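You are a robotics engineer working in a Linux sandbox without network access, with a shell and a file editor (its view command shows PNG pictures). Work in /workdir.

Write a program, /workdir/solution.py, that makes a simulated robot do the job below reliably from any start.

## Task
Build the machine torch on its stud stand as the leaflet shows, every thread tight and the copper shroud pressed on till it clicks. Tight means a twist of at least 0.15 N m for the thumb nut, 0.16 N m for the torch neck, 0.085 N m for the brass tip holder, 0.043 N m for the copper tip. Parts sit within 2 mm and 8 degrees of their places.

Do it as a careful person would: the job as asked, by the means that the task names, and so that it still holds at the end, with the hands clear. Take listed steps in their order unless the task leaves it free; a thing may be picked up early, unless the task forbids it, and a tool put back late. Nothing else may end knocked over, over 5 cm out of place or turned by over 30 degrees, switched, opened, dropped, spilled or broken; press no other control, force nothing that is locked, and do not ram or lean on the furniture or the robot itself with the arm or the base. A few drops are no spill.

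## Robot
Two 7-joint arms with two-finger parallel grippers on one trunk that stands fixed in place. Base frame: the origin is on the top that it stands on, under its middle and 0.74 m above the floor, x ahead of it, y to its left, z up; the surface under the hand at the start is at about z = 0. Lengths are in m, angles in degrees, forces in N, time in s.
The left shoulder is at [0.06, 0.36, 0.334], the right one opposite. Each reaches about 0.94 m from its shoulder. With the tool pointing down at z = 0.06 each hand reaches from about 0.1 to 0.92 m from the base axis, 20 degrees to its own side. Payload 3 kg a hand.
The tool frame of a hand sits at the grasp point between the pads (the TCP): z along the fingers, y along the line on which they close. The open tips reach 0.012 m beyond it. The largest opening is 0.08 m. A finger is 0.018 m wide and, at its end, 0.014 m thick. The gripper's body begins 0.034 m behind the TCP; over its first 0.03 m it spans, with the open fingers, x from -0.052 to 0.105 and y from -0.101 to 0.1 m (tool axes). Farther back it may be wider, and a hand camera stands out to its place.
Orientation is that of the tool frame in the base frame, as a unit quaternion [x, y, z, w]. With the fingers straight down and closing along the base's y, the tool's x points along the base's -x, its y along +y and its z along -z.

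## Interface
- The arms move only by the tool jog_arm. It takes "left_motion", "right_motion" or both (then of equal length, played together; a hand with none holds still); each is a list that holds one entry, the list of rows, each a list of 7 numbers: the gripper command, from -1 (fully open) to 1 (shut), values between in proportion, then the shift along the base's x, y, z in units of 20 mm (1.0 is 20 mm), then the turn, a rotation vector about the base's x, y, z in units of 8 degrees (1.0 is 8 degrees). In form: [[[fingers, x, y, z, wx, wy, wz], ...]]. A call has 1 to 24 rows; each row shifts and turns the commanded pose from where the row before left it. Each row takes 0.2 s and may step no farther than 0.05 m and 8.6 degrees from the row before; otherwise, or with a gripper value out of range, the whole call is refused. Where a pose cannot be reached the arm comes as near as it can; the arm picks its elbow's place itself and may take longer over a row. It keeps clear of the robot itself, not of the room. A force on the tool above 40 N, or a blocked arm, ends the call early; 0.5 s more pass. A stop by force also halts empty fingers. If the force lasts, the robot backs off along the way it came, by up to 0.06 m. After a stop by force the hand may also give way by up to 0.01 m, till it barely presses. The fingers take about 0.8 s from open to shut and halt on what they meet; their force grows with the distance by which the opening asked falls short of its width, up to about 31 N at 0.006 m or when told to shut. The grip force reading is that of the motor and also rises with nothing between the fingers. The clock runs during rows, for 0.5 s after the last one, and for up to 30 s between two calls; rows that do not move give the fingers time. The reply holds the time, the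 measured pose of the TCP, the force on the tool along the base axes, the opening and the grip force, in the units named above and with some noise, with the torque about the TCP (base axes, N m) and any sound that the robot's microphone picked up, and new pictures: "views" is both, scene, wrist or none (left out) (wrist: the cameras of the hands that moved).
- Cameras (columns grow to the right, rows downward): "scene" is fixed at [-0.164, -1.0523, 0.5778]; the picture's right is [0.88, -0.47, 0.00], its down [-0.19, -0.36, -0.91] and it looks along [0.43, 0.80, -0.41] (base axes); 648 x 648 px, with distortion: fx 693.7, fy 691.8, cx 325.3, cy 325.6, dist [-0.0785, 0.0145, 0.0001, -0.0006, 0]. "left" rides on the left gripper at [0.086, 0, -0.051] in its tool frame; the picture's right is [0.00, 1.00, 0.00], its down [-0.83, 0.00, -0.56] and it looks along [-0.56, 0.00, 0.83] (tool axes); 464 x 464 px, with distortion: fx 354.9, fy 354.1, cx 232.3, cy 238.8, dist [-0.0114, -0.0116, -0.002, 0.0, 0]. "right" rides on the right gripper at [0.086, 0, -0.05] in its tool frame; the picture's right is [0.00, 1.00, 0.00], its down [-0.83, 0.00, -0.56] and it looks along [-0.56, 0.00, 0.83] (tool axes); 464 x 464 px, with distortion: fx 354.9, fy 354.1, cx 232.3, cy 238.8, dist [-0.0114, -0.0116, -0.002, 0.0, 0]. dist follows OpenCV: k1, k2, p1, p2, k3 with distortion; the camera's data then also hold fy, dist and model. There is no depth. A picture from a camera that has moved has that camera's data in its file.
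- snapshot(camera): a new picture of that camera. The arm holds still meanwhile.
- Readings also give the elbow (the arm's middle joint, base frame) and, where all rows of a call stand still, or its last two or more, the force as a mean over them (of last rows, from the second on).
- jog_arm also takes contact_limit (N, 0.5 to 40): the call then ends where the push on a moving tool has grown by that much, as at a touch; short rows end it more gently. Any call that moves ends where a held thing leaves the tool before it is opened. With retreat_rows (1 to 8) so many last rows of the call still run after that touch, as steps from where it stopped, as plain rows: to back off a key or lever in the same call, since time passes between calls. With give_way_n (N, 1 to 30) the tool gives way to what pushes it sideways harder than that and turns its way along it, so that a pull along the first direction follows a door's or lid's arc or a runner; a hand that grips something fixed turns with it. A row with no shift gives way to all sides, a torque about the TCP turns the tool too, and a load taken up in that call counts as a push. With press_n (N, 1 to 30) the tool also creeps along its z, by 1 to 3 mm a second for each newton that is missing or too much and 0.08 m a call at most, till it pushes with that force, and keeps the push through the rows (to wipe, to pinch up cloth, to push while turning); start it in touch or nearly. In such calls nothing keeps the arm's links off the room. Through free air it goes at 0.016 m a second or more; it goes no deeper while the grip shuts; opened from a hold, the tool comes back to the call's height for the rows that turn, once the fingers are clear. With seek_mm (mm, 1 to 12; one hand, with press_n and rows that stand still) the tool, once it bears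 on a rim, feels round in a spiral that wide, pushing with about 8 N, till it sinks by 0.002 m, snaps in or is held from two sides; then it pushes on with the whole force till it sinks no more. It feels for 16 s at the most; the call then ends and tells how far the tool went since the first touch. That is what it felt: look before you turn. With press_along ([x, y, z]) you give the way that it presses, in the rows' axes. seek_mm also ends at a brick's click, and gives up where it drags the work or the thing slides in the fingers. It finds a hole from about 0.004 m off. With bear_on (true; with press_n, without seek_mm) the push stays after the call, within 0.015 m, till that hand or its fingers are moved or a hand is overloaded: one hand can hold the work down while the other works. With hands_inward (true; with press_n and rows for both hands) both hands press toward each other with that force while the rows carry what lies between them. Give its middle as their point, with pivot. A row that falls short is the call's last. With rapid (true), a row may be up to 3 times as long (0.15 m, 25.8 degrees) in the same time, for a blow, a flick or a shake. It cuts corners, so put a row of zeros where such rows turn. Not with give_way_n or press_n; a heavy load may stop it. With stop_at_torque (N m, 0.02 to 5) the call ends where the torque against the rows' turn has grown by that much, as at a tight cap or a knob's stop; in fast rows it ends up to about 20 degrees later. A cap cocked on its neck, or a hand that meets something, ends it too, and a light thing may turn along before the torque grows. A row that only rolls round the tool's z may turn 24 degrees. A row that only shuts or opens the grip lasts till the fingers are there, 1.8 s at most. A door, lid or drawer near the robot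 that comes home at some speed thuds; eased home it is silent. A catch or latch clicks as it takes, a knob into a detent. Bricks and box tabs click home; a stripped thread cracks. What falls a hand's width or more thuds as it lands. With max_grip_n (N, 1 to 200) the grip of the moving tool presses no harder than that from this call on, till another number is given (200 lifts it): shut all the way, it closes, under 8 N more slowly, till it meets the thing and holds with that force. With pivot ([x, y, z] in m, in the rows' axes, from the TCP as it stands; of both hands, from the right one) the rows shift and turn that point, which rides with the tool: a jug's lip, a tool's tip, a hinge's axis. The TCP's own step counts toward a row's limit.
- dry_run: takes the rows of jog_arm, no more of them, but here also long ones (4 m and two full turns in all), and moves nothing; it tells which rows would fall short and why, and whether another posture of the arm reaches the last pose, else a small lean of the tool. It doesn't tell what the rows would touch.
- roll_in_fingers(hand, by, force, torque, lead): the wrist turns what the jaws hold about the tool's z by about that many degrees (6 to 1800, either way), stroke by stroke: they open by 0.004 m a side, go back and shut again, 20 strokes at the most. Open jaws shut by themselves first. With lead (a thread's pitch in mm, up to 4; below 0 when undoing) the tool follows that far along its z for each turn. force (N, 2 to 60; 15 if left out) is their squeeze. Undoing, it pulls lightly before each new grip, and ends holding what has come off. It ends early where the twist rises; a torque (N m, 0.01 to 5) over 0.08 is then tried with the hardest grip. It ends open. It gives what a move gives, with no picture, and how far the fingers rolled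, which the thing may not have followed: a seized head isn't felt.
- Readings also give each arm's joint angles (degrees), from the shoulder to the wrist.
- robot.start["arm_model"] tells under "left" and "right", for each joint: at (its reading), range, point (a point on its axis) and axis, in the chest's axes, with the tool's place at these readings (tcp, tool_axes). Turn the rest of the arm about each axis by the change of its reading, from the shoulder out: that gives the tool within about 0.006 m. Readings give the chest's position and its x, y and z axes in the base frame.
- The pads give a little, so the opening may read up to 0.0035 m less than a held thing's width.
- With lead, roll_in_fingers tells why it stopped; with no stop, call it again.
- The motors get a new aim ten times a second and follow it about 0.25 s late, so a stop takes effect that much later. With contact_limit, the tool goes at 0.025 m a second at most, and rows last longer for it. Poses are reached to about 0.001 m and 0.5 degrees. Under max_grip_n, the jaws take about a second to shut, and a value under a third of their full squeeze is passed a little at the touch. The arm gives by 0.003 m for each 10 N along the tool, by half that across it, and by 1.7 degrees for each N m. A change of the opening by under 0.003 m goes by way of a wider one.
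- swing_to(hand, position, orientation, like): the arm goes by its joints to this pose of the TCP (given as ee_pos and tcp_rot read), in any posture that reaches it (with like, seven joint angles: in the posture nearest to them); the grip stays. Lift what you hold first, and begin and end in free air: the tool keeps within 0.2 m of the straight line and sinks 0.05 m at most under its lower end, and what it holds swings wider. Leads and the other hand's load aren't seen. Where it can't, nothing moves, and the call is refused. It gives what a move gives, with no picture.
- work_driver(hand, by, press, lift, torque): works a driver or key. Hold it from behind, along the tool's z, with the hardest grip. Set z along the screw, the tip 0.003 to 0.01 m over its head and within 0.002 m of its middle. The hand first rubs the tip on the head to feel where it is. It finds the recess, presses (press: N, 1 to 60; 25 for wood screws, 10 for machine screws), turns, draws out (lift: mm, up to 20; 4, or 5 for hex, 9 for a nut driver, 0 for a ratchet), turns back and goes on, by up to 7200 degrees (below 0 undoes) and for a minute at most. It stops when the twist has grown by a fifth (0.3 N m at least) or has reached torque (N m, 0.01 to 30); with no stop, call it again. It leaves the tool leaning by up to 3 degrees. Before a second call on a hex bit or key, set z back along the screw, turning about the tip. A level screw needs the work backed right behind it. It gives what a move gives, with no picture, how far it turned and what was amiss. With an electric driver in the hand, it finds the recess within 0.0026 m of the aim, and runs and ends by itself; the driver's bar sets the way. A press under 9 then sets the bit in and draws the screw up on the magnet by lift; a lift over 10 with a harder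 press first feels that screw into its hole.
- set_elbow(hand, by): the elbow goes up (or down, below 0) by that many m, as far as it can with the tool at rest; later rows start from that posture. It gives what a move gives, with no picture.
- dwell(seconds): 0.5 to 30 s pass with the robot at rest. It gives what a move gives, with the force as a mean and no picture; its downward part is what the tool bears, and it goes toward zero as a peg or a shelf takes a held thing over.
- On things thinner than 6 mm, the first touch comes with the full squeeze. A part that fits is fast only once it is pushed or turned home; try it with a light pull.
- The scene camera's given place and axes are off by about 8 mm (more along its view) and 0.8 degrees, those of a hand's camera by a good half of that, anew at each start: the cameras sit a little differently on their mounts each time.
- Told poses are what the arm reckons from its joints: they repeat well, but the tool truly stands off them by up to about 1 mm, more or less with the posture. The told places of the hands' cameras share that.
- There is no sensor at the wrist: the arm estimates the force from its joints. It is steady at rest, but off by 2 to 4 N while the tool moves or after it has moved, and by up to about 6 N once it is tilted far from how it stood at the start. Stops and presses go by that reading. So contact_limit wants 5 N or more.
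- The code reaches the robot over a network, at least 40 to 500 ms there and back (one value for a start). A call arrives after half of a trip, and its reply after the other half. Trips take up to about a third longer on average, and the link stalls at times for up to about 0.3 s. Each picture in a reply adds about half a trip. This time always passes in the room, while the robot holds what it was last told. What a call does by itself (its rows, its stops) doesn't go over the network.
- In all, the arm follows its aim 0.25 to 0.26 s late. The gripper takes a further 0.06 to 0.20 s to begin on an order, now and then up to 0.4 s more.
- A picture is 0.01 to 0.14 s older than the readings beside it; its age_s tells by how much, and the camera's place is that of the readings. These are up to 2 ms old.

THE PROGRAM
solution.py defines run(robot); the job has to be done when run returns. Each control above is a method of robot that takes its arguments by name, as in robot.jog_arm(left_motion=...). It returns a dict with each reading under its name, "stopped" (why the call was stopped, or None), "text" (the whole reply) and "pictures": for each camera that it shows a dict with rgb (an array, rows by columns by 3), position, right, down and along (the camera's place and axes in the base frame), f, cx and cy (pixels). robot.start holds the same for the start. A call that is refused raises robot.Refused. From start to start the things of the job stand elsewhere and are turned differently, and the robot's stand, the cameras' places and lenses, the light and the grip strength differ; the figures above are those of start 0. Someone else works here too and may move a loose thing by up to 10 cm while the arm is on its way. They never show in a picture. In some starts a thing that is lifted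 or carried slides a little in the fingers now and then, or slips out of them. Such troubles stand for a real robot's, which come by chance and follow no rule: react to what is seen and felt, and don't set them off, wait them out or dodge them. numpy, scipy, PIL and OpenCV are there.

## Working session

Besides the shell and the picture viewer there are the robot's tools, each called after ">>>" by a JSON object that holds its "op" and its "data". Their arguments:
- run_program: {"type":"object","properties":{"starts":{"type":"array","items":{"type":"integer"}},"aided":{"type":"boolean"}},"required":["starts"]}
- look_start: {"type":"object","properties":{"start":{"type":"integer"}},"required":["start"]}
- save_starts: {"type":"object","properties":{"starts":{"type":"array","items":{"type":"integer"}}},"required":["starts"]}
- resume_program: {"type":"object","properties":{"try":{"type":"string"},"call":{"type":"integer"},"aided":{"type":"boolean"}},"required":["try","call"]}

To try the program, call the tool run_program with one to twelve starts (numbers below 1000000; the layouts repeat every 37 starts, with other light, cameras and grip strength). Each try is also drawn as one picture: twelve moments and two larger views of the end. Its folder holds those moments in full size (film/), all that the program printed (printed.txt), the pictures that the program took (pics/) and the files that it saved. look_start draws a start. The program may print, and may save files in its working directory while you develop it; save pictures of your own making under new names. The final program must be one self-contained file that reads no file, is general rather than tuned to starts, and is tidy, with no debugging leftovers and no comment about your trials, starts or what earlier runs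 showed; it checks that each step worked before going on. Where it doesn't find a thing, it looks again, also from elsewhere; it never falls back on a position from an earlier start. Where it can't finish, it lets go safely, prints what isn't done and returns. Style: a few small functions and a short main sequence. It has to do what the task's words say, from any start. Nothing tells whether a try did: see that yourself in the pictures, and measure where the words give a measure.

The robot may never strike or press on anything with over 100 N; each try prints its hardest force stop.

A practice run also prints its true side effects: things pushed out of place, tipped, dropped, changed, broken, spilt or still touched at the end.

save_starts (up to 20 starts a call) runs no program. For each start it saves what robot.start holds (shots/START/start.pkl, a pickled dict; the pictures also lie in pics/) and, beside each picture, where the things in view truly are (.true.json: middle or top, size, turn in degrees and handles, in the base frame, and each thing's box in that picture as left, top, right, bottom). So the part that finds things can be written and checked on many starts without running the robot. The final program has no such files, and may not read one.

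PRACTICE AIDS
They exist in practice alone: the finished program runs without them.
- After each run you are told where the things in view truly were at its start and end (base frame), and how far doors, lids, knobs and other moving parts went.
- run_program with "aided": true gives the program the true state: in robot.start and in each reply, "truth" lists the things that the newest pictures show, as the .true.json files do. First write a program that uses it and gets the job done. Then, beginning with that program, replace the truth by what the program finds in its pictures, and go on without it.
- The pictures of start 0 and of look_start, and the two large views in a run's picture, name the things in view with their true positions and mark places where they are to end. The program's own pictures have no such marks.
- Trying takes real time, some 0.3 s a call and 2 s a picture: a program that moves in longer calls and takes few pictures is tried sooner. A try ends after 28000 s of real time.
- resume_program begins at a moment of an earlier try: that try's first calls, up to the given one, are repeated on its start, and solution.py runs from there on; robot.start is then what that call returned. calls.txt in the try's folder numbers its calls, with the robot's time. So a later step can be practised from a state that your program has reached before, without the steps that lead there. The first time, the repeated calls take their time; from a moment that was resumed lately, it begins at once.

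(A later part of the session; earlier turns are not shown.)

>>> {"op": "run_program", "data": {"starts": [39,40,42,43,44,45,46,51,53,54,70,71], "aided": true}}

```text
start 39: the program ran to its end; ended at 1400 s after 969 calls; force stops 2, the hardest at 40 N; side effects: none; picture: runs/028_start39/film.png
truly, at the start (base frame, m): insulating plate middle [0.237, 0.12, 0.023], turned -94.0 degrees; spring housing middle [0.322, 0.031, 0.019], turned 83.0 degrees; die spring middle [0.235, 0.215, 0.024], turned -21.0 degrees; die spring middle [0.171, 0.091, 0.012], turned 69.0 degrees; die spring middle [0.199, -0.034, 0.012], turned 64.0 degrees; die spring middle [0.419, 0.128, 0.024], turned -98.0 degrees; neck plate middle [0.456, 0.224, 0.026], turned -30.0 degrees; insulator ring middle [0.479, -0.416, 0.005], turned -9.0 degrees; gas diffuser middle [0.295, -0.202, 0.018], turned -21.0 degrees; thumb nut middle [0.376, -0.475, 0.008], turned -153.0 degrees; thumb nut middle [0.313, -0.437, 0.02], turned 95.0 degrees; torch neck middle [0.321, -0.395, 0.055], turned -77.0 degrees; brass tip holder middle [0.296, -0.344, 0.024], turned -64.0 degrees; copper tip middle [0.365, -0.137, 0.015], turned -106.0 degrees; copper shroud middle [0.177, -0.324, 0.029], turned -128.0 degrees; leaflet middle [0.629, -0.126, 0.133], turned -99.0 degrees
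truly, at the end (base frame, m): insulating plate middle [0.291, -0.131, 0.026], turned -90.0 degrees; spring housing middle [0.291, -0.13, 0.038], turned 90.0 degrees; neck plate middle [0.29, -0.131, 0.065], turned -90.0 degrees; insulator ring middle [0.479, -0.416, 0.005], turned -9.0 degrees; gas diffuser middle [0.425, -0.199, 0.01], turned -52.0 degrees; thumb nut middle [0.29, -0.082, 0.075], turned 129.0 degrees; thumb nut middle [0.29, -0.178, 0.075], turned -122.0 degrees; torch neck middle [0.321, -0.395, 0.055], turned -77.0 degrees; brass tip holder middle [0.296, -0.344, 0.024], turned -64.0 degrees; copper tip middle [0.365, -0.137, 0.015], turned -106.0 degrees; copper shroud middle [0.177, -0.324, 0.029], turned -128.0 degrees
trying again: the neck plate slipped out of the fingers
trying again: the hand finds no way to set the thumb nut down
trying again: the hand finds no way to the torch neck
trying again: the hand finds no way to the torch neck
trying again: the hand finds no way to the torch neck
trying again: the hand finds no way to the torch neck
trying again: the hand finds no way to the torch neck
trying again: the hand finds no way to the torch neck
trying again: the hand finds no way to the torch neck
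trying again: the hand finds no way to the torch neck
stopped: too many mishaps. Not done: torch neck, insulator ring, brass tip holder, gas diffuser, copper tip, copper shroud

start 40: the program ran to its end; ended at 2297 s after 1240 calls; force stops 0; side effects: none; picture: runs/028_start40/film.png
truly, at the start (base frame, m): insulating plate middle [0.26, 0.215, 0.023], turned -90.0 degrees; spring housing middle [0.368, 0.061, 0.012], turned 66.0 degrees; die spring middle [0.453, 0.046, 0.012], turned 142.0 degrees; die spring middle [0.489, 0.275, 0.012], turned -103.0 degrees; die spring middle [0.37, 0.295, 0.024], turned 87.0 degrees; die spring middle [0.205, 0.243, 0.012], turned 80.0 degrees; neck plate middle [0.423, 0.354, 0.031], turned -99.0 degrees; insulator ring middle [0.466, -0.014, 0.005], turned 42.0 degrees; gas diffuser middle [0.313, -0.137, 0.022], turned -76.0 degrees; thumb nut middle [0.244, 0.107, 0.01], turned 66.0 degrees; thumb nut middle [0.379, -0.217, 0.02], turned -106.0 degrees; torch neck middle [0.183, -0.165, 0.043], turned -120.0 degrees; brass tip holder middle [0.171, -0.229, 0.012], turned 108.0 degrees; copper tip middle [0.405, -0.283, 0.027], turned -38.0 degrees; copper shroud middle [0.316, -0.091, 0.041], turned 4.0 degrees; leaflet middle [0.619, -0.052, 0.133], turned -89.0 degrees
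truly, at the end (base frame, m): insulating plate middle [0.291, 0.02, 0.026], turned -90.0 degrees; spring housing middle [0.291, 0.021, 0.038], turned -90.0 degrees; neck plate middle [0.291, 0.021, 0.065], turned 90.0 degrees; insulator ring middle [0.291, 0.021, 0.145], turned 139.0 degrees; gas diffuser middle [0.291, 0.021, 0.159], turned -178.0 degrees; thumb nut middle [0.29, 0.068, 0.075], turned -18.0 degrees; thumb nut middle [0.29, -0.028, 0.075], turned 160.0 degrees; torch neck middle [0.291, 0.021, 0.115], turned -38.0 degrees; brass tip holder middle [0.291, 0.021, 0.161], turned 18.0 degrees; copper tip middle [0.291, 0.021, 0.181], turned -87.0 degrees; copper shroud middle [0.291, 0.021, 0.169], turned -8.0 degrees; rusty roll middle [0.415, -1.14, 0.023], turned -90.0 degrees; green roll board middle [0.34, -1.141, 0.013], turned -90.0 degrees
trying again: the thumb nut has shifted in the fingers
trying again: the torch neck does not run down its thread
the torch is built

start 42: the program ran to its end; ended at 1834 s after 1288 calls; force stops 0; side effects: none; picture: runs/028_start42/film.png
truly, at the start (base frame, m): insulating plate middle [0.26, 0.215, 0.023], turned -90.0 degrees; spring housing middle [0.361, 0.415, 0.019], turned -108.0 degrees; die spring middle [0.404, 0.101, 0.012], turned -10.0 degrees; die spring middle [0.168, 0.192, 0.012], turned 48.0 degrees; die spring middle [0.201, 0.175, 0.012], turned 58.0 degrees; die spring middle [0.266, 0.324, 0.024], turned -102.0 degrees; neck plate middle [0.407, 0.177, 0.032], turned -153.0 degrees; insulator ring middle [0.353, -0.292, 0.017], turned 76.0 degrees; gas diffuser middle [0.209, 0.073, 0.01], turned -85.0 degrees; thumb nut middle [0.353, 0.067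, 0.008], turned -121.0 degrees; thumb nut middle [0.463, -0.05, 0.008], turned 121.0 degrees; torch neck middle [0.319, -0.048, 0.028], turned -168.0 degrees; brass tip holder middle [0.215, -0.194, 0.024], turned 18.0 degrees; copper tip middle [0.342, -0.21, 0.017], turned 70.0 degrees; copper shroud middle [0.457, -0.29, 0.029], turned -50.0 degrees; leaflet middle [0.62, 0.034, 0.133], turned -87.0 degrees
truly, at the end (base frame, m): insulating plate middle [0.29, 0.019, 0.026], turned -90.0 degrees; spring housing middle [0.29, 0.02, 0.038], turned -90.0 degrees; neck plate middle [0.29, 0.02, 0.065], turned -90.0 degrees; insulator ring middle [0.29, 0.02, 0.145], turned -90.0 degrees; thumb nut middle [0.29, 0.068, 0.075], turned 117.0 degrees; thumb nut middle [0.29, -0.028, 0.075], turned 74.0 degrees; torch neck middle [0.29, 0.02, 0.115], turned -78.0 degrees; brass tip holder middle [0.29, 0.02, 0.161], turned 121.0 degrees; copper tip middle [0.29, 0.02, 0.181], turned 30.0 degrees; copper shroud middle [0.29, 0.02, 0.169], turned 30.0 degrees
trying again: the thumb nut has shifted in the fingers
trying again: the thumb nut does not get tight
trying again: the torch neck slipped out of the fingers
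trying again: the copper tip slipped out of the fingers
the torch is built

start 43: the program ran to its end; ended at 2319 s after 1445 calls; force stops 0; side effects: none; picture: runs/028_start43/film.png
truly, at the start (base frame, m): insulating plate middle [0.266, 0.084, 0.023], turned -81.0 degrees; spring housing middle [0.39, 0.01, 0.017], turned -153.0 degrees; die spring middle [0.302, 0.231, 0.024], turned -143.0 degrees; die spring middle [0.431, 0.321, 0.012], turned 12.0 degrees; die spring middle [0.253, 0.224, 0.024], turned -103.0 degrees; die spring middle [0.249, 0.315, 0.012], turned -107.0 degrees; neck plate middle [0.434, 0.204, 0.032], turned 89.0 degrees; insulator ring middle [0.252, -0.265, 0.017], turned -178.0 degrees; gas diffuser middle [0.367, -0.322, 0.022], turned 33.0 degrees; thumb nut middle [0.424, -0.136, 0.008], turned -50.0 degrees; thumb nut middle [0.31, -0.44, 0.008], turned 92.0 degrees; torch neck middle [0.165, -0.227, 0.043], turned 177.0 degrees; brass tip holder middle [0.24, -0.312, 0.024], turned 10.0 degrees; copper tip middle [0.373, -0.425, 0.015], turned -33.0 degrees; copper shroud middle [0.374, -0.129, 0.013], turned -92.0 degrees; leaflet middle [0.619, -0.021, 0.133], turned -94.0 degrees
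truly, at the end (base frame, m): insulating plate middle [0.29, -0.081, 0.026], turned -90.0 degrees; spring housing middle [0.291, -0.081, 0.038], turned -90.0 degrees; neck plate middle [0.291, -0.079, 0.065], turned 90.0 degrees; thumb nut middle [0.29, -0.032, 0.075], turned -55.0 degrees; thumb nut middle [0.29, -0.128, 0.076], turned -89.0 degrees; torch neck middle [0.291, -0.079, 0.115], turned -159.0 degrees; copper tip middle [0.291, -0.079, 0.181], turned 79.0 degrees; copper shroud middle [0.291, -0.079, 0.169], turned 120.0 degrees; new roll middle [0.265, -1.24, 0.023], turned -90.0 degrees; green roll board middle [0.34, -1.241, 0.013], turned -90.0 degrees
trying again: the die spring is not in its place
trying again: the fingers did not shut on the die spring
trying again: the thumb nut has shifted in the fingers
trying again: the hand finds no way to set the thumb nut down
trying again: the hand finds no way to the brass tip holder
trying again: the fingers do not get round the copper shroud
trying again: the fingers do not get round the copper shroud
the torch is built

start 44: the program ran to its end; ended at 2825 s after 1937 calls; force stops 0; side effects: none; picture: runs/028_start44/film.png
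truly, at the start (base frame, m): insulating plate middle [0.26, 0.215, 0.023], turned -90.0 degrees; spring housing middle [0.419, 0.08, 0.008], turned 45.0 degrees; die spring middle [0.267, 0.436, 0.012], turned 75.0 degrees; die spring middle [0.329, 0.258, 0.024], turned 171.0 degrees; die spring middle [0.178, 0.273, 0.012], turned -160.0 degrees; die spring middle [0.504, 0.296, 0.012], turned -32.0 degrees; neck plate middle [0.285, 0.352, 0.031], turned -161.0 degrees; insulator ring middle [0.411, -0.036, 0.005], turned 132.0 degrees; gas diffuser middle [0.205, -0.015, 0.01], turned 18.0 degrees; thumb nut middle [0.177, -0.263, 0.008], turned 137.0 degrees; thumb nut middle [0.203, -0.321, 0.008], turned -54.0 degrees; torch neck middle [0.231, -0.127, 0.055], turned 89.0 degrees; brass tip holder middle [0.28, -0.205, 0.024], turned 177.0 degrees; copper tip middle [0.447, -0.003, 0.015], turned 10.0 degrees; copper shroud middle [0.219, 0.061, 0.014], turned 91.0 degrees; leaflet middle [0.616, -0.075, 0.133], turned -86.0 degrees
truly, at the end (base frame, m): insulating plate middle [0.29, 0.019, 0.026], turned -90.0 degrees; spring housing middle [0.291, 0.021, 0.038], turned -90.0 degrees; neck plate middle [0.29, 0.021, 0.065], turned 90.0 degrees; insulator ring middle [0.291, 0.021, 0.145], turned -152.0 degrees; gas diffuser middle [0.29, 0.021, 0.159], turned 128.0 degrees; thumb nut middle [0.29, -0.028, 0.075], turned 80.0 degrees; thumb nut middle [0.29, 0.068, 0.075], turned -143.0 degrees; torch neck middle [0.29, 0.021, 0.115], turned 52.0 degrees; brass tip holder middle [0.29, 0.021, 0.161], turned 50.0 degrees; copper tip middle [0.29, 0.021, 0.181], turned 59.0 degrees; copper shroud middle [0.29, 0.021, 0.169], turned 165.0 degrees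; rusty roll middle [0.415, -1.14, 0.023], turned -90.0 degrees; green roll board middle [0.34, -1.141, 0.013], turned -90.0 degrees; new roll middle [0.265, -1.14, 0.023], turned -90.0 degrees
trying again: the die spring is not in its place
trying again: the die spring is not where it was
trying again: the hand finds no way to set the die spring down
trying again: the left hand finds no place to lay the die spring down
trying again: the left hand finds no place to lay the die spring down
trying again: the hand finds no way to set the die spring down
trying again: the die spring is not where it was
trying again: the die spring is not where it was
trying again: the thumb nut has shifted in the fingers
trying again: the thumb nut has shifted in the fingers
trying again: the thumb nut has come off its thread
trying again: the thumb nut has come off its thread
trying again: the thumb nut has come off its thread
trying again: the thumb nut has come off its thread
trying again: the thumb nut has come off its thread
trying again: the thumb nut has come off its thread
trying again: the hand finds no way to set the gas diffuser down
trying again: the hand finds no way to set the copper shroud down
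trying again: the copper shroud does not go on
the torch is built

start 45: the program ran to its end; ended at 1543 s after 923 calls; force stops 0; side effects: none; picture: runs/028_start45/film.png
truly, at the start (base frame, m): insulating plate middle [0.26, 0.115, 0.023], turned -90.0 degrees; spring housing middle [0.358, -0.064, 0.012], turned 84.0 degrees; die spring middle [0.21, 0.063, 0.012], turned -167.0 degrees; die spring middle [0.181, 0.212, 0.012], turned -131.0 degrees; die spring middle [0.382, 0.316, 0.012], turned 13.0 degrees; die spring middle [0.498, 0.195, 0.012], turned -103.0 degrees; neck plate middle [0.238, 0.317, 0.019], turned 16.0 degrees; insulator ring middle [0.225, -0.021, 0.005], turned 86.0 degrees; gas diffuser middle [0.298, -0.421, 0.01], turned 10.0 degrees; thumb nut middle [0.38, -0.23, 0.02], turned 35.0 degrees; thumb nut middle [0.302, -0.185, 0.011], turned 177.0 degrees; torch neck middle [0.377, -0.45, 0.043], turned -85.0 degrees; brass tip holder middle [0.176, -0.248, 0.012], turned -102.0 degrees; copper tip middle [0.242, -0.151, 0.015], turned 63.0 degrees; copper shroud middle [0.427, -0.227, 0.041], turned 78.0 degrees; leaflet middle [0.613, -0.151, 0.133], turned -91.0 degrees
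truly, at the end (base frame, m): insulating plate middle [0.291, -0.079, 0.026], turned 90.0 degrees; spring housing middle [0.291, -0.079, 0.038], turned 90.0 degrees; neck plate middle [0.29, -0.08, 0.065], turned -90.0 degrees; insulator ring middle [0.18, 0.023, 0.005], turned -45.0 degrees; gas diffuser middle [0.298, -0.421, 0.01], turned 10.0 degrees; thumb nut middle [0.29, -0.032, 0.075], turned -28.0 degrees; thumb nut middle [0.29, -0.128, 0.077], turned 50.0 degrees; torch neck middle [0.377, -0.45, 0.043], turned -85.0 degrees; brass tip holder middle [0.176, -0.248, 0.012], turned -102.0 degrees; copper tip middle [0.242, -0.151, 0.015], turned 63.0 degrees; copper shroud middle [0.427, -0.227, 0.041], turned 78.0 degrees; new roll middle [0.265, -1.24, 0.023], turned -90.0 degrees; green roll board middle [0.34, -1.241, 0.013], turned -90.0 degrees
trying again: the hands find no way to pass the insulating plate on
trying again: the thumb nut has come off its thread
trying again: the thumb nut has shifted in the fingers
trying again: the thumb nut has shifted in the fingers
trying again: the hand finds no way to set the thumb nut down
trying again: the thumb nut does not run down its thread
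trying again: the thumb nut is not in its place
trying again: the thumb nut slipped out of the fingers
trying again: the thumb nut is not where it was
trying again: the thumb nut is not where it was
stopped: too many mishaps. Not done: thumb nut, torch neck, insulator ring, brass tip holder, gas diffuser, copper tip, copper shroud

start 46: the program ran to its end; ended at 240 s after 155 calls; force stops 0; side effects: insulating plate is still touched; picture: runs/028_start46/film.png
truly, at the start (base frame, m): insulating plate middle [0.176, 0.082, 0.023], turned -99.0 degrees; spring housing middle [0.371, 0.254, 0.016], turned 167.0 degrees; die spring middle [0.47, 0.116, 0.012], turned 93.0 degrees; die spring middle [0.189, 0.193, 0.024], turned -120.0 degrees; die spring middle [0.198, 0.277, 0.012], turned 139.0 degrees; die spring middle [0.489, 0.09, 0.012], turned 73.0 degrees; neck plate middle [0.421, -0.149, 0.019], turned -127.0 degrees; insulator ring middle [0.228, -0.399, 0.017], turned -39.0 degrees; gas diffuser middle [0.235, -0.268, 0.01], turned 2.0 degrees; thumb nut middle [0.401, -0.526, 0.008], turned -155.0 degrees; thumb nut middle [0.35, -0.246, 0.008], turned 77.0 degrees; torch neck middle [0.171, -0.389, 0.043], turned -65.0 degrees; brass tip holder middle [0.254, -0.163, 0.02], turned -132.0 degrees; copper tip middle [0.36, -0.475, 0.027], turned -5.0 degrees; copper shroud middle [0.468, -0.5, 0.029], turned 18.0 degrees; leaflet middle [0.631, -0.247, 0.133], turned -88.0 degrees
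truly, at the end (base frame, m): insulating plate middle [0.176, 0.082, 0.068], turned -98.0 degrees; spring housing middle [0.371, 0.254, 0.016], turned 167.0 degrees; die spring middle [0.47, 0.116, 0.012], turned 93.0 degrees; die spring middle [0.189, 0.193, 0.024], turned -120.0 degrees; die spring middle [0.489, 0.09, 0.012], turned 73.0 degrees; neck plate middle [0.421, -0.149, 0.019], turned -127.0 degrees; insulator ring middle [0.228, -0.399, 0.017], turned -39.0 degrees; gas diffuser middle [0.235, -0.268, 0.01], turned 2.0 degrees; thumb nut middle [0.401, -0.526, 0.008], turned -155.0 degrees; thumb nut middle [0.35, -0.246, 0.008], turned 77.0 degrees; torch neck middle [0.171, -0.389, 0.043], turned -65.0 degrees; brass tip holder middle [0.154, -0.126, 0.012], turned -141.0 degrees; copper tip middle [0.36, -0.475, 0.027], turned -5.0 degrees; copper shroud middle [0.468, -0.5, 0.029], turned 18.0 degrees; blue plate board middle [0.265, 0.123, 0.013], turned -99.0 degrees
trying again: the hands find no way to pass the insulating plate on
trying again: the right hand finds no place to lay the insulating plate down
trying again: the right hand finds no place to lay the insulating plate down
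trying again: the right hand finds no place to lay the insulating plate down
trying again: the right hand finds no place to lay the insulating plate down
trying again: the right hand finds no place to lay the insulating plate down
trying again: the right hand finds no place to lay the insulating plate down
trying again: the right hand finds no place to lay the insulating plate down
stopped: too many mishaps. Not done: insulating plate, spring housing, die spring, die spring, die spring, die spring, neck plate, thumb nut, thumb nut, torch neck, insulator ring, brass tip holder, gas diffuser, copper tip, copper shroud
the hands may not be clear: the right hand finds no place to lay the insulating plate down

start 51: the program ran to its end; ended at 891 s after 671 calls; force stops 0; side effects: none; picture: runs/028_start51/film.png
truly, at the start (base frame, m): insulating plate middle [0.26, 0.215, 0.023], turned -90.0 degrees; spring housing middle [0.35, 0.467, 0.008], turned 152.0 degrees; die spring middle [0.264, 0.122, 0.012], turned -143.0 degrees; die spring middle [0.341, 0.057, 0.012], turned 162.0 degrees; die spring middle [0.172, 0.178, 0.012], turned -14.0 degrees; die spring middle [0.281, 0.331, 0.024], turned 116.0 degrees; neck plate middle [0.393, 0.253, 0.032], turned -54.0 degrees; insulator ring middle [0.29, -0.182, 0.017], turned -164.0 degrees; gas diffuser middle [0.173, -0.222, 0.01], turned -17.0 degrees; thumb nut middle [0.429, 0.034, 0.008], turned -176.0 degrees; thumb nut middle [0.353, -0.126, 0.02], turned 110.0 degrees; torch neck middle [0.401, -0.346, 0.043], turned 115.0 degrees; brass tip holder middle [0.459, -0.189, 0.012], turned 25.0 degrees; copper tip middle [0.31, -0.15, 0.027], turned -162.0 degrees; copper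 shroud middle [0.221, -0.041, 0.013], turned -92.0 degrees; leaflet middle [0.621, 0.003, 0.133], turned -92.0 degrees
truly, at the end (base frame, m): insulating plate middle [0.29, 0.02, 0.026], turned -90.0 degrees; spring housing middle [0.291, 0.021, 0.038], turned 90.0 degrees; neck plate middle [0.291, 0.02, 0.065], turned -90.0 degrees; insulator ring middle [0.29, -0.182, 0.017], turned -164.0 degrees; gas diffuser middle [0.173, -0.222, 0.01], turned -17.0 degrees; thumb nut middle [0.29, 0.068, 0.081], turned -112.0 degrees; thumb nut middle [0.29, -0.028, 0.075], turned 107.0 degrees; torch neck middle [0.401, -0.346, 0.043], turned 115.0 degrees; brass tip holder middle [0.459, -0.189, 0.012], turned 25.0 degrees; copper tip middle [0.31, -0.15, 0.027], turned -162.0 degrees; copper shroud middle [0.221, -0.041, 0.013], turned -92.0 degrees
trying again: the thumb nut is not where it was
trying again: the thumb nut is not where it was
trying again: the thumb nut is not where it was
trying again: the thumb nut is not where it was
trying again: the thumb nut is not where it was
trying again: the thumb nut is not where it was
trying again: the thumb nut is not where it was
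trying again: the thumb nut is not where it was
stopped: too many mishaps. Not done: thumb nut, torch neck, insulator ring, brass tip holder, gas diffuser, copper tip, copper shroud

start 53: the program ran to its end; ended at 1316 s after 911 calls; force stops 0; side effects: none; picture: runs/028_start53/film.png
truly, at the start (base frame, m): insulating plate middle [0.235, 0.162, 0.023], turned -93.0 degrees; spring housing middle [0.492, 0.222, 0.008], turned 93.0 degrees; die spring middle [0.346, 0.139, 0.024], turned -149.0 degrees; die spring middle [0.297, 0.323, 0.024], turned -109.0 degrees; die spring middle [0.23, -0.052, 0.006], turned 82.0 degrees; die spring middle [0.421, 0.255, 0.024], turned 33.0 degrees; neck plate middle [0.39, 0.369, 0.026], turned -106.0 degrees; insulator ring middle [0.231, -0.326, 0.017], turned 79.0 degrees; gas diffuser middle [0.37, -0.342, 0.022], turned -10.0 degrees; thumb nut middle [0.432, -0.149, 0.008], turned 113.0 degrees; thumb nut middle [0.272, -0.472, 0.008], turned 23.0 degrees; torch neck middle [0.24, -0.415, 0.055], turned 77.0 degrees; brass tip holder middle [0.358, -0.386, 0.024], turned -36.0 degrees; copper tip middle [0.474, -0.298, 0.015], turned -84.0 degrees; copper shroud middle [0.214, -0.159, 0.029], turned -30.0 degrees; leaflet middle [0.624, -0.078, 0.133], turned -87.0 degrees
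truly, at the end (base frame, m): insulating plate middle [0.29, -0.079, 0.026], turned 90.0 degrees; spring housing middle [0.291, -0.08, 0.038], turned 90.0 degrees; neck plate middle [0.29, -0.081, 0.065], turned 89.0 degrees; insulator ring middle [0.231, -0.326, 0.017], turned 79.0 degrees; gas diffuser middle [0.37, -0.342, 0.022], turned -10.0 degrees; thumb nut middle [0.29, -0.128, 0.075], turned 25.0 degrees; thumb nut middle [0.29, -0.032, 0.075], turned -157.0 degrees; torch neck middle [0.24, -0.415, 0.055], turned 77.0 degrees; brass tip holder middle [0.358, -0.386, 0.024], turned -36.0 degrees; copper tip middle [0.474, -0.298, 0.015], turned -84.0 degrees; copper shroud middle [0.148, -0.136, 0.029], turned -21.0 degrees
trying again: the die spring is not where it was
trying again: the die spring is not where it was
trying again: the hand finds no way to the torch neck
trying again: the hand finds no way to the torch neck
trying again: the hand finds no way to the torch neck
trying again: the hand finds no way to the torch neck
trying again: the hand finds no way to the torch neck
trying again: the hand finds no way to the torch neck
trying again: the hand finds no way to the torch neck
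trying again: the hand finds no way to the torch neck
stopped: too many mishaps. Not done: torch neck, insulator ring, brass tip holder, gas diffuser, copper tip, copper shroud

start 54: the program ran to its end; ended at 378 s after 218 calls; force stops 0; side effects: none; picture: runs/028_start54/film.png
truly, at the start (base frame, m): insulating plate middle [0.246, 0.308, 0.023], turned -90.0 degrees; spring housing middle [0.19, 0.124, 0.008], turned -52.0 degrees; die spring middle [0.505, 0.37, 0.012], turned -115.0 degrees; die spring middle [0.47, 0.408, 0.012], turned 97.0 degrees; die spring middle [0.413, 0.447, 0.024], turned -59.0 degrees; die spring middle [0.184, 0.211, 0.012], turned 14.0 degrees; neck plate middle [0.271, 0.565, 0.019], turned -135.0 degrees; insulator ring middle [0.161, -0.208, 0.005], turned -141.0 degrees; gas diffuser middle [0.433, -0.136, 0.022], turned -2.0 degrees; thumb nut middle [0.234, 0.022, 0.008], turned 109.0 degrees; thumb nut middle [0.296, 0.027, 0.01], turned 74.0 degrees; torch neck middle [0.167, -0.057, 0.043], turned -43.0 degrees; brass tip holder middle [0.223, -0.221, 0.012], turned 139.0 degrees; copper tip middle [0.332, -0.106, 0.027], turned -28.0 degrees; copper shroud middle [0.433, -0.041, 0.041], turned -30.0 degrees; leaflet middle [0.616, 0.017, 0.133], turned -99.0 degrees
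truly, at the end (base frame, m): insulating plate middle [0.246, 0.308, 0.023], turned -90.0 degrees; spring housing middle [0.19, 0.124, 0.008], turned -52.0 degrees; die spring middle [0.505, 0.37, 0.012], turned -115.0 degrees; die spring middle [0.47, 0.408, 0.012], turned 97.0 degrees; die spring middle [0.413, 0.447, 0.024], turned -59.0 degrees; die spring middle [0.184, 0.211, 0.012], turned 14.0 degrees; neck plate middle [0.271, 0.565, 0.019], turned -135.0 degrees; insulator ring middle [0.161, -0.208, 0.005], turned -141.0 degrees; gas diffuser middle [0.433, -0.136, 0.022], turned -2.0 degrees; thumb nut middle [0.234, 0.022, 0.008], turned 109.0 degrees; thumb nut middle [0.296, 0.027, 0.01], turned 74.0 degrees; torch neck middle [0.167, -0.057, 0.043], turned -43.0 degrees; brass tip holder middle [0.223, -0.221, 0.012], turned 139.0 degrees; copper tip middle [0.332, -0.106, 0.027], turned -28.0 degrees; copper shroud middle [0.433, -0.041, 0.041], turned -30.0 degrees
trying again: the hand finds no way to the insulating plate
trying again: the hand finds no way to the insulating plate
trying again: the hand finds no way to the insulating plate
trying again: the hand finds no way to the insulating plate
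trying again: the hand finds no way to the insulating plate
trying again: the hand finds no way to the insulating plate
trying again: the hand finds no way to the insulating plate
trying again: the hand finds no way to the insulating plate
stopped: too many mishaps. Not done: insulating plate, spring housing, die spring, die spring, die spring, die spring, neck plate, thumb nut, thumb nut, torch neck, insulator ring, brass tip holder, gas diffuser, copper tip, copper shroud

start 70: the program ran to its end; ended at 761 s after 522 calls; force stops 0; side effects: mount nut is still touched; picture: runs/028_start70/film.png
truly, at the start (base frame, m): insulating plate middle [0.26, 0.215, 0.023], turned -90.0 degrees; spring housing middle [0.184, 0.065, 0.008], turned -157.0 degrees; die spring middle [0.208, 0.389, 0.012], turned -138.0 degrees; die spring middle [0.403, 0.357, 0.024], turned 123.0 degrees; die spring middle [0.355, 0.083, 0.006], turned -89.0 degrees; die spring middle [0.352, 0.055, 0.012], turned 129.0 degrees; neck plate middle [0.428, 0.084, 0.019], turned -111.0 degrees; insulator ring middle [0.394, -0.281, 0.017], turned 133.0 degrees; gas diffuser middle [0.365, -0.102, 0.022], turned -90.0 degrees; thumb nut middle [0.21, -0.304, 0.011], turned 111.0 degrees; thumb nut middle [0.173, -0.203, 0.008], turned 82.0 degrees; torch neck middle [0.337, -0.287, 0.055], turned 17.0 degrees; brass tip holder middle [0.318, -0.23, 0.024], turned -24.0 degrees; copper tip middle [0.211, -0.25, 0.015], turned 89.0 degrees; copper shroud middle [0.247, -0.094, 0.025], turned -164.0 degrees; leaflet middle [0.63, 0.088, 0.133], turned -87.0 degrees
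truly, at the end (base frame, m): insulating plate middle [0.291, 0.02, 0.026], turned -90.0 degrees; spring housing middle [0.291, 0.021, 0.038], turned 90.0 degrees; neck plate middle [0.29, 0.019, 0.065], turned -90.0 degrees; insulator ring middle [0.394, -0.281, 0.017], turned 133.0 degrees; gas diffuser middle [0.365, -0.102, 0.022], turned -90.0 degrees; thumb nut middle [0.21, -0.304, 0.011], turned 111.0 degrees; thumb nut middle [0.263, 0.045, 0.281], turned 148.0 degrees; torch neck middle [0.337, -0.287, 0.055], turned 17.0 degrees; brass tip holder middle [0.318, -0.23, 0.024], turned -24.0 degrees; copper tip middle [0.211, -0.25, 0.015], turned 89.0 degrees; copper shroud middle [0.247, -0.094, 0.025], turned -164.0 degrees; blue plate board middle [0.342, 0.269, 0.013], turned -90.0 degrees; blue neck board middle [0.335, -0.199, 0.011], turned -90.0 degrees; rusty roll middle [0.415, -1.14, 0.023], turned -90.0 degrees; leaflet middle [0.63, 0.088, 0.133], turned -87.0 degrees; green roll board middle [0.34, -1.141, 0.013], turned -90.0 degrees
trying again: the insulating plate is not where it was
trying again: the die spring slipped out of the fingers
trying again: the thumb nut is not where it was
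trying again: the left hand finds no place to lay the thumb nut down
trying again: the left hand finds no place to lay the thumb nut down
trying again: the left hand finds no place to lay the thumb nut down
trying again: the left hand finds no place to lay the thumb nut down
trying again: the left hand finds no place to lay the thumb nut down
trying again: the left hand finds no place to lay the thumb nut down
trying again: the left hand finds no place to lay the thumb nut down
stopped: too many mishaps. Not done: thumb nut, thumb nut, torch neck, insulator ring, brass tip holder, gas diffuser, copper tip, copper shroud
the hands may not be clear: the left hand finds no place to lay the thumb nut down

start 71: the program ran to its end; ended at 748 s after 517 calls; force stops 1, the hardest at 40 N; side effects: none; picture: runs/028_start71/film.png
truly, at the start (base frame, m): insulating plate middle [0.263, 0.232, 0.023], turned -91.0 degrees; spring housing middle [0.168, 0.2, 0.008], turned 65.0 degrees; die spring middle [0.456, 0.2, 0.024], turned -77.0 degrees; die spring middle [0.449, 0.008, 0.012], turned 9.0 degrees; die spring middle [0.199, 0.111, 0.012], turned -74.0 degrees; die spring middle [0.335, 0.408, 0.024], turned -60.0 degrees; neck plate middle [0.489, 0.31, 0.026], turned 156.0 degrees; insulator ring middle [0.099, -0.147, 0.005], turned 107.0 degrees; gas diffuser middle [0.192, -0.233, 0.01], turned -92.0 degrees; thumb nut middle [0.445, -0.074, 0.008], turned 130.0 degrees; thumb nut middle [0.408, -0.008, 0.01], turned 87.0 degrees; torch neck middle [0.392, -0.011, 0.027], turned 92.0 degrees; brass tip holder middle [0.255, 0.028, 0.02], turned -118.0 degrees; copper tip middle [0.271, -0.33, 0.015], turned 109.0 degrees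; copper shroud middle [0.343, -0.064, 0.014], turned -21.0 degrees; leaflet middle [0.62, -0.045, 0.133], turned -102.0 degrees
truly, at the end (base frame, m): insulating plate middle [0.29, 0.02, 0.026], turned -90.0 degrees; spring housing middle [0.291, 0.021, 0.038], turned 90.0 degrees; neck plate middle [0.291, 0.019, 0.065], turned 90.0 degrees; insulator ring middle [0.099, -0.147, 0.005], turned 107.0 degrees; gas diffuser middle [0.192, -0.233, 0.01], turned -92.0 degrees; thumb nut middle [0.445, -0.074, 0.008], turned 130.0 degrees; thumb nut middle [0.385, 0.0, 0.011], turned 15.0 degrees; torch neck middle [0.394, -0.016, 0.014], turned 103.0 degrees; brass tip holder middle [0.147, 0.06, 0.012], turned 152.0 degrees; copper tip middle [0.271, -0.33, 0.015], turned 109.0 degrees; copper shroud middle [0.343, -0.066, 0.013], turned -21.0 degrees
trying again: the thumb nut is not where it was
trying again: the thumb nut is not where it was
trying again: the thumb nut is not where it was
trying again: the thumb nut is not where it was
trying again: the thumb nut is not where it was
trying again: the thumb nut is not where it was
trying again: the thumb nut is not where it was
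trying again: the thumb nut is not where it was
stopped: too many mishaps. Not done: thumb nut, thumb nut, torch neck, insulator ring, brass tip holder, gas diffuser, copper tip, copper shroud
```

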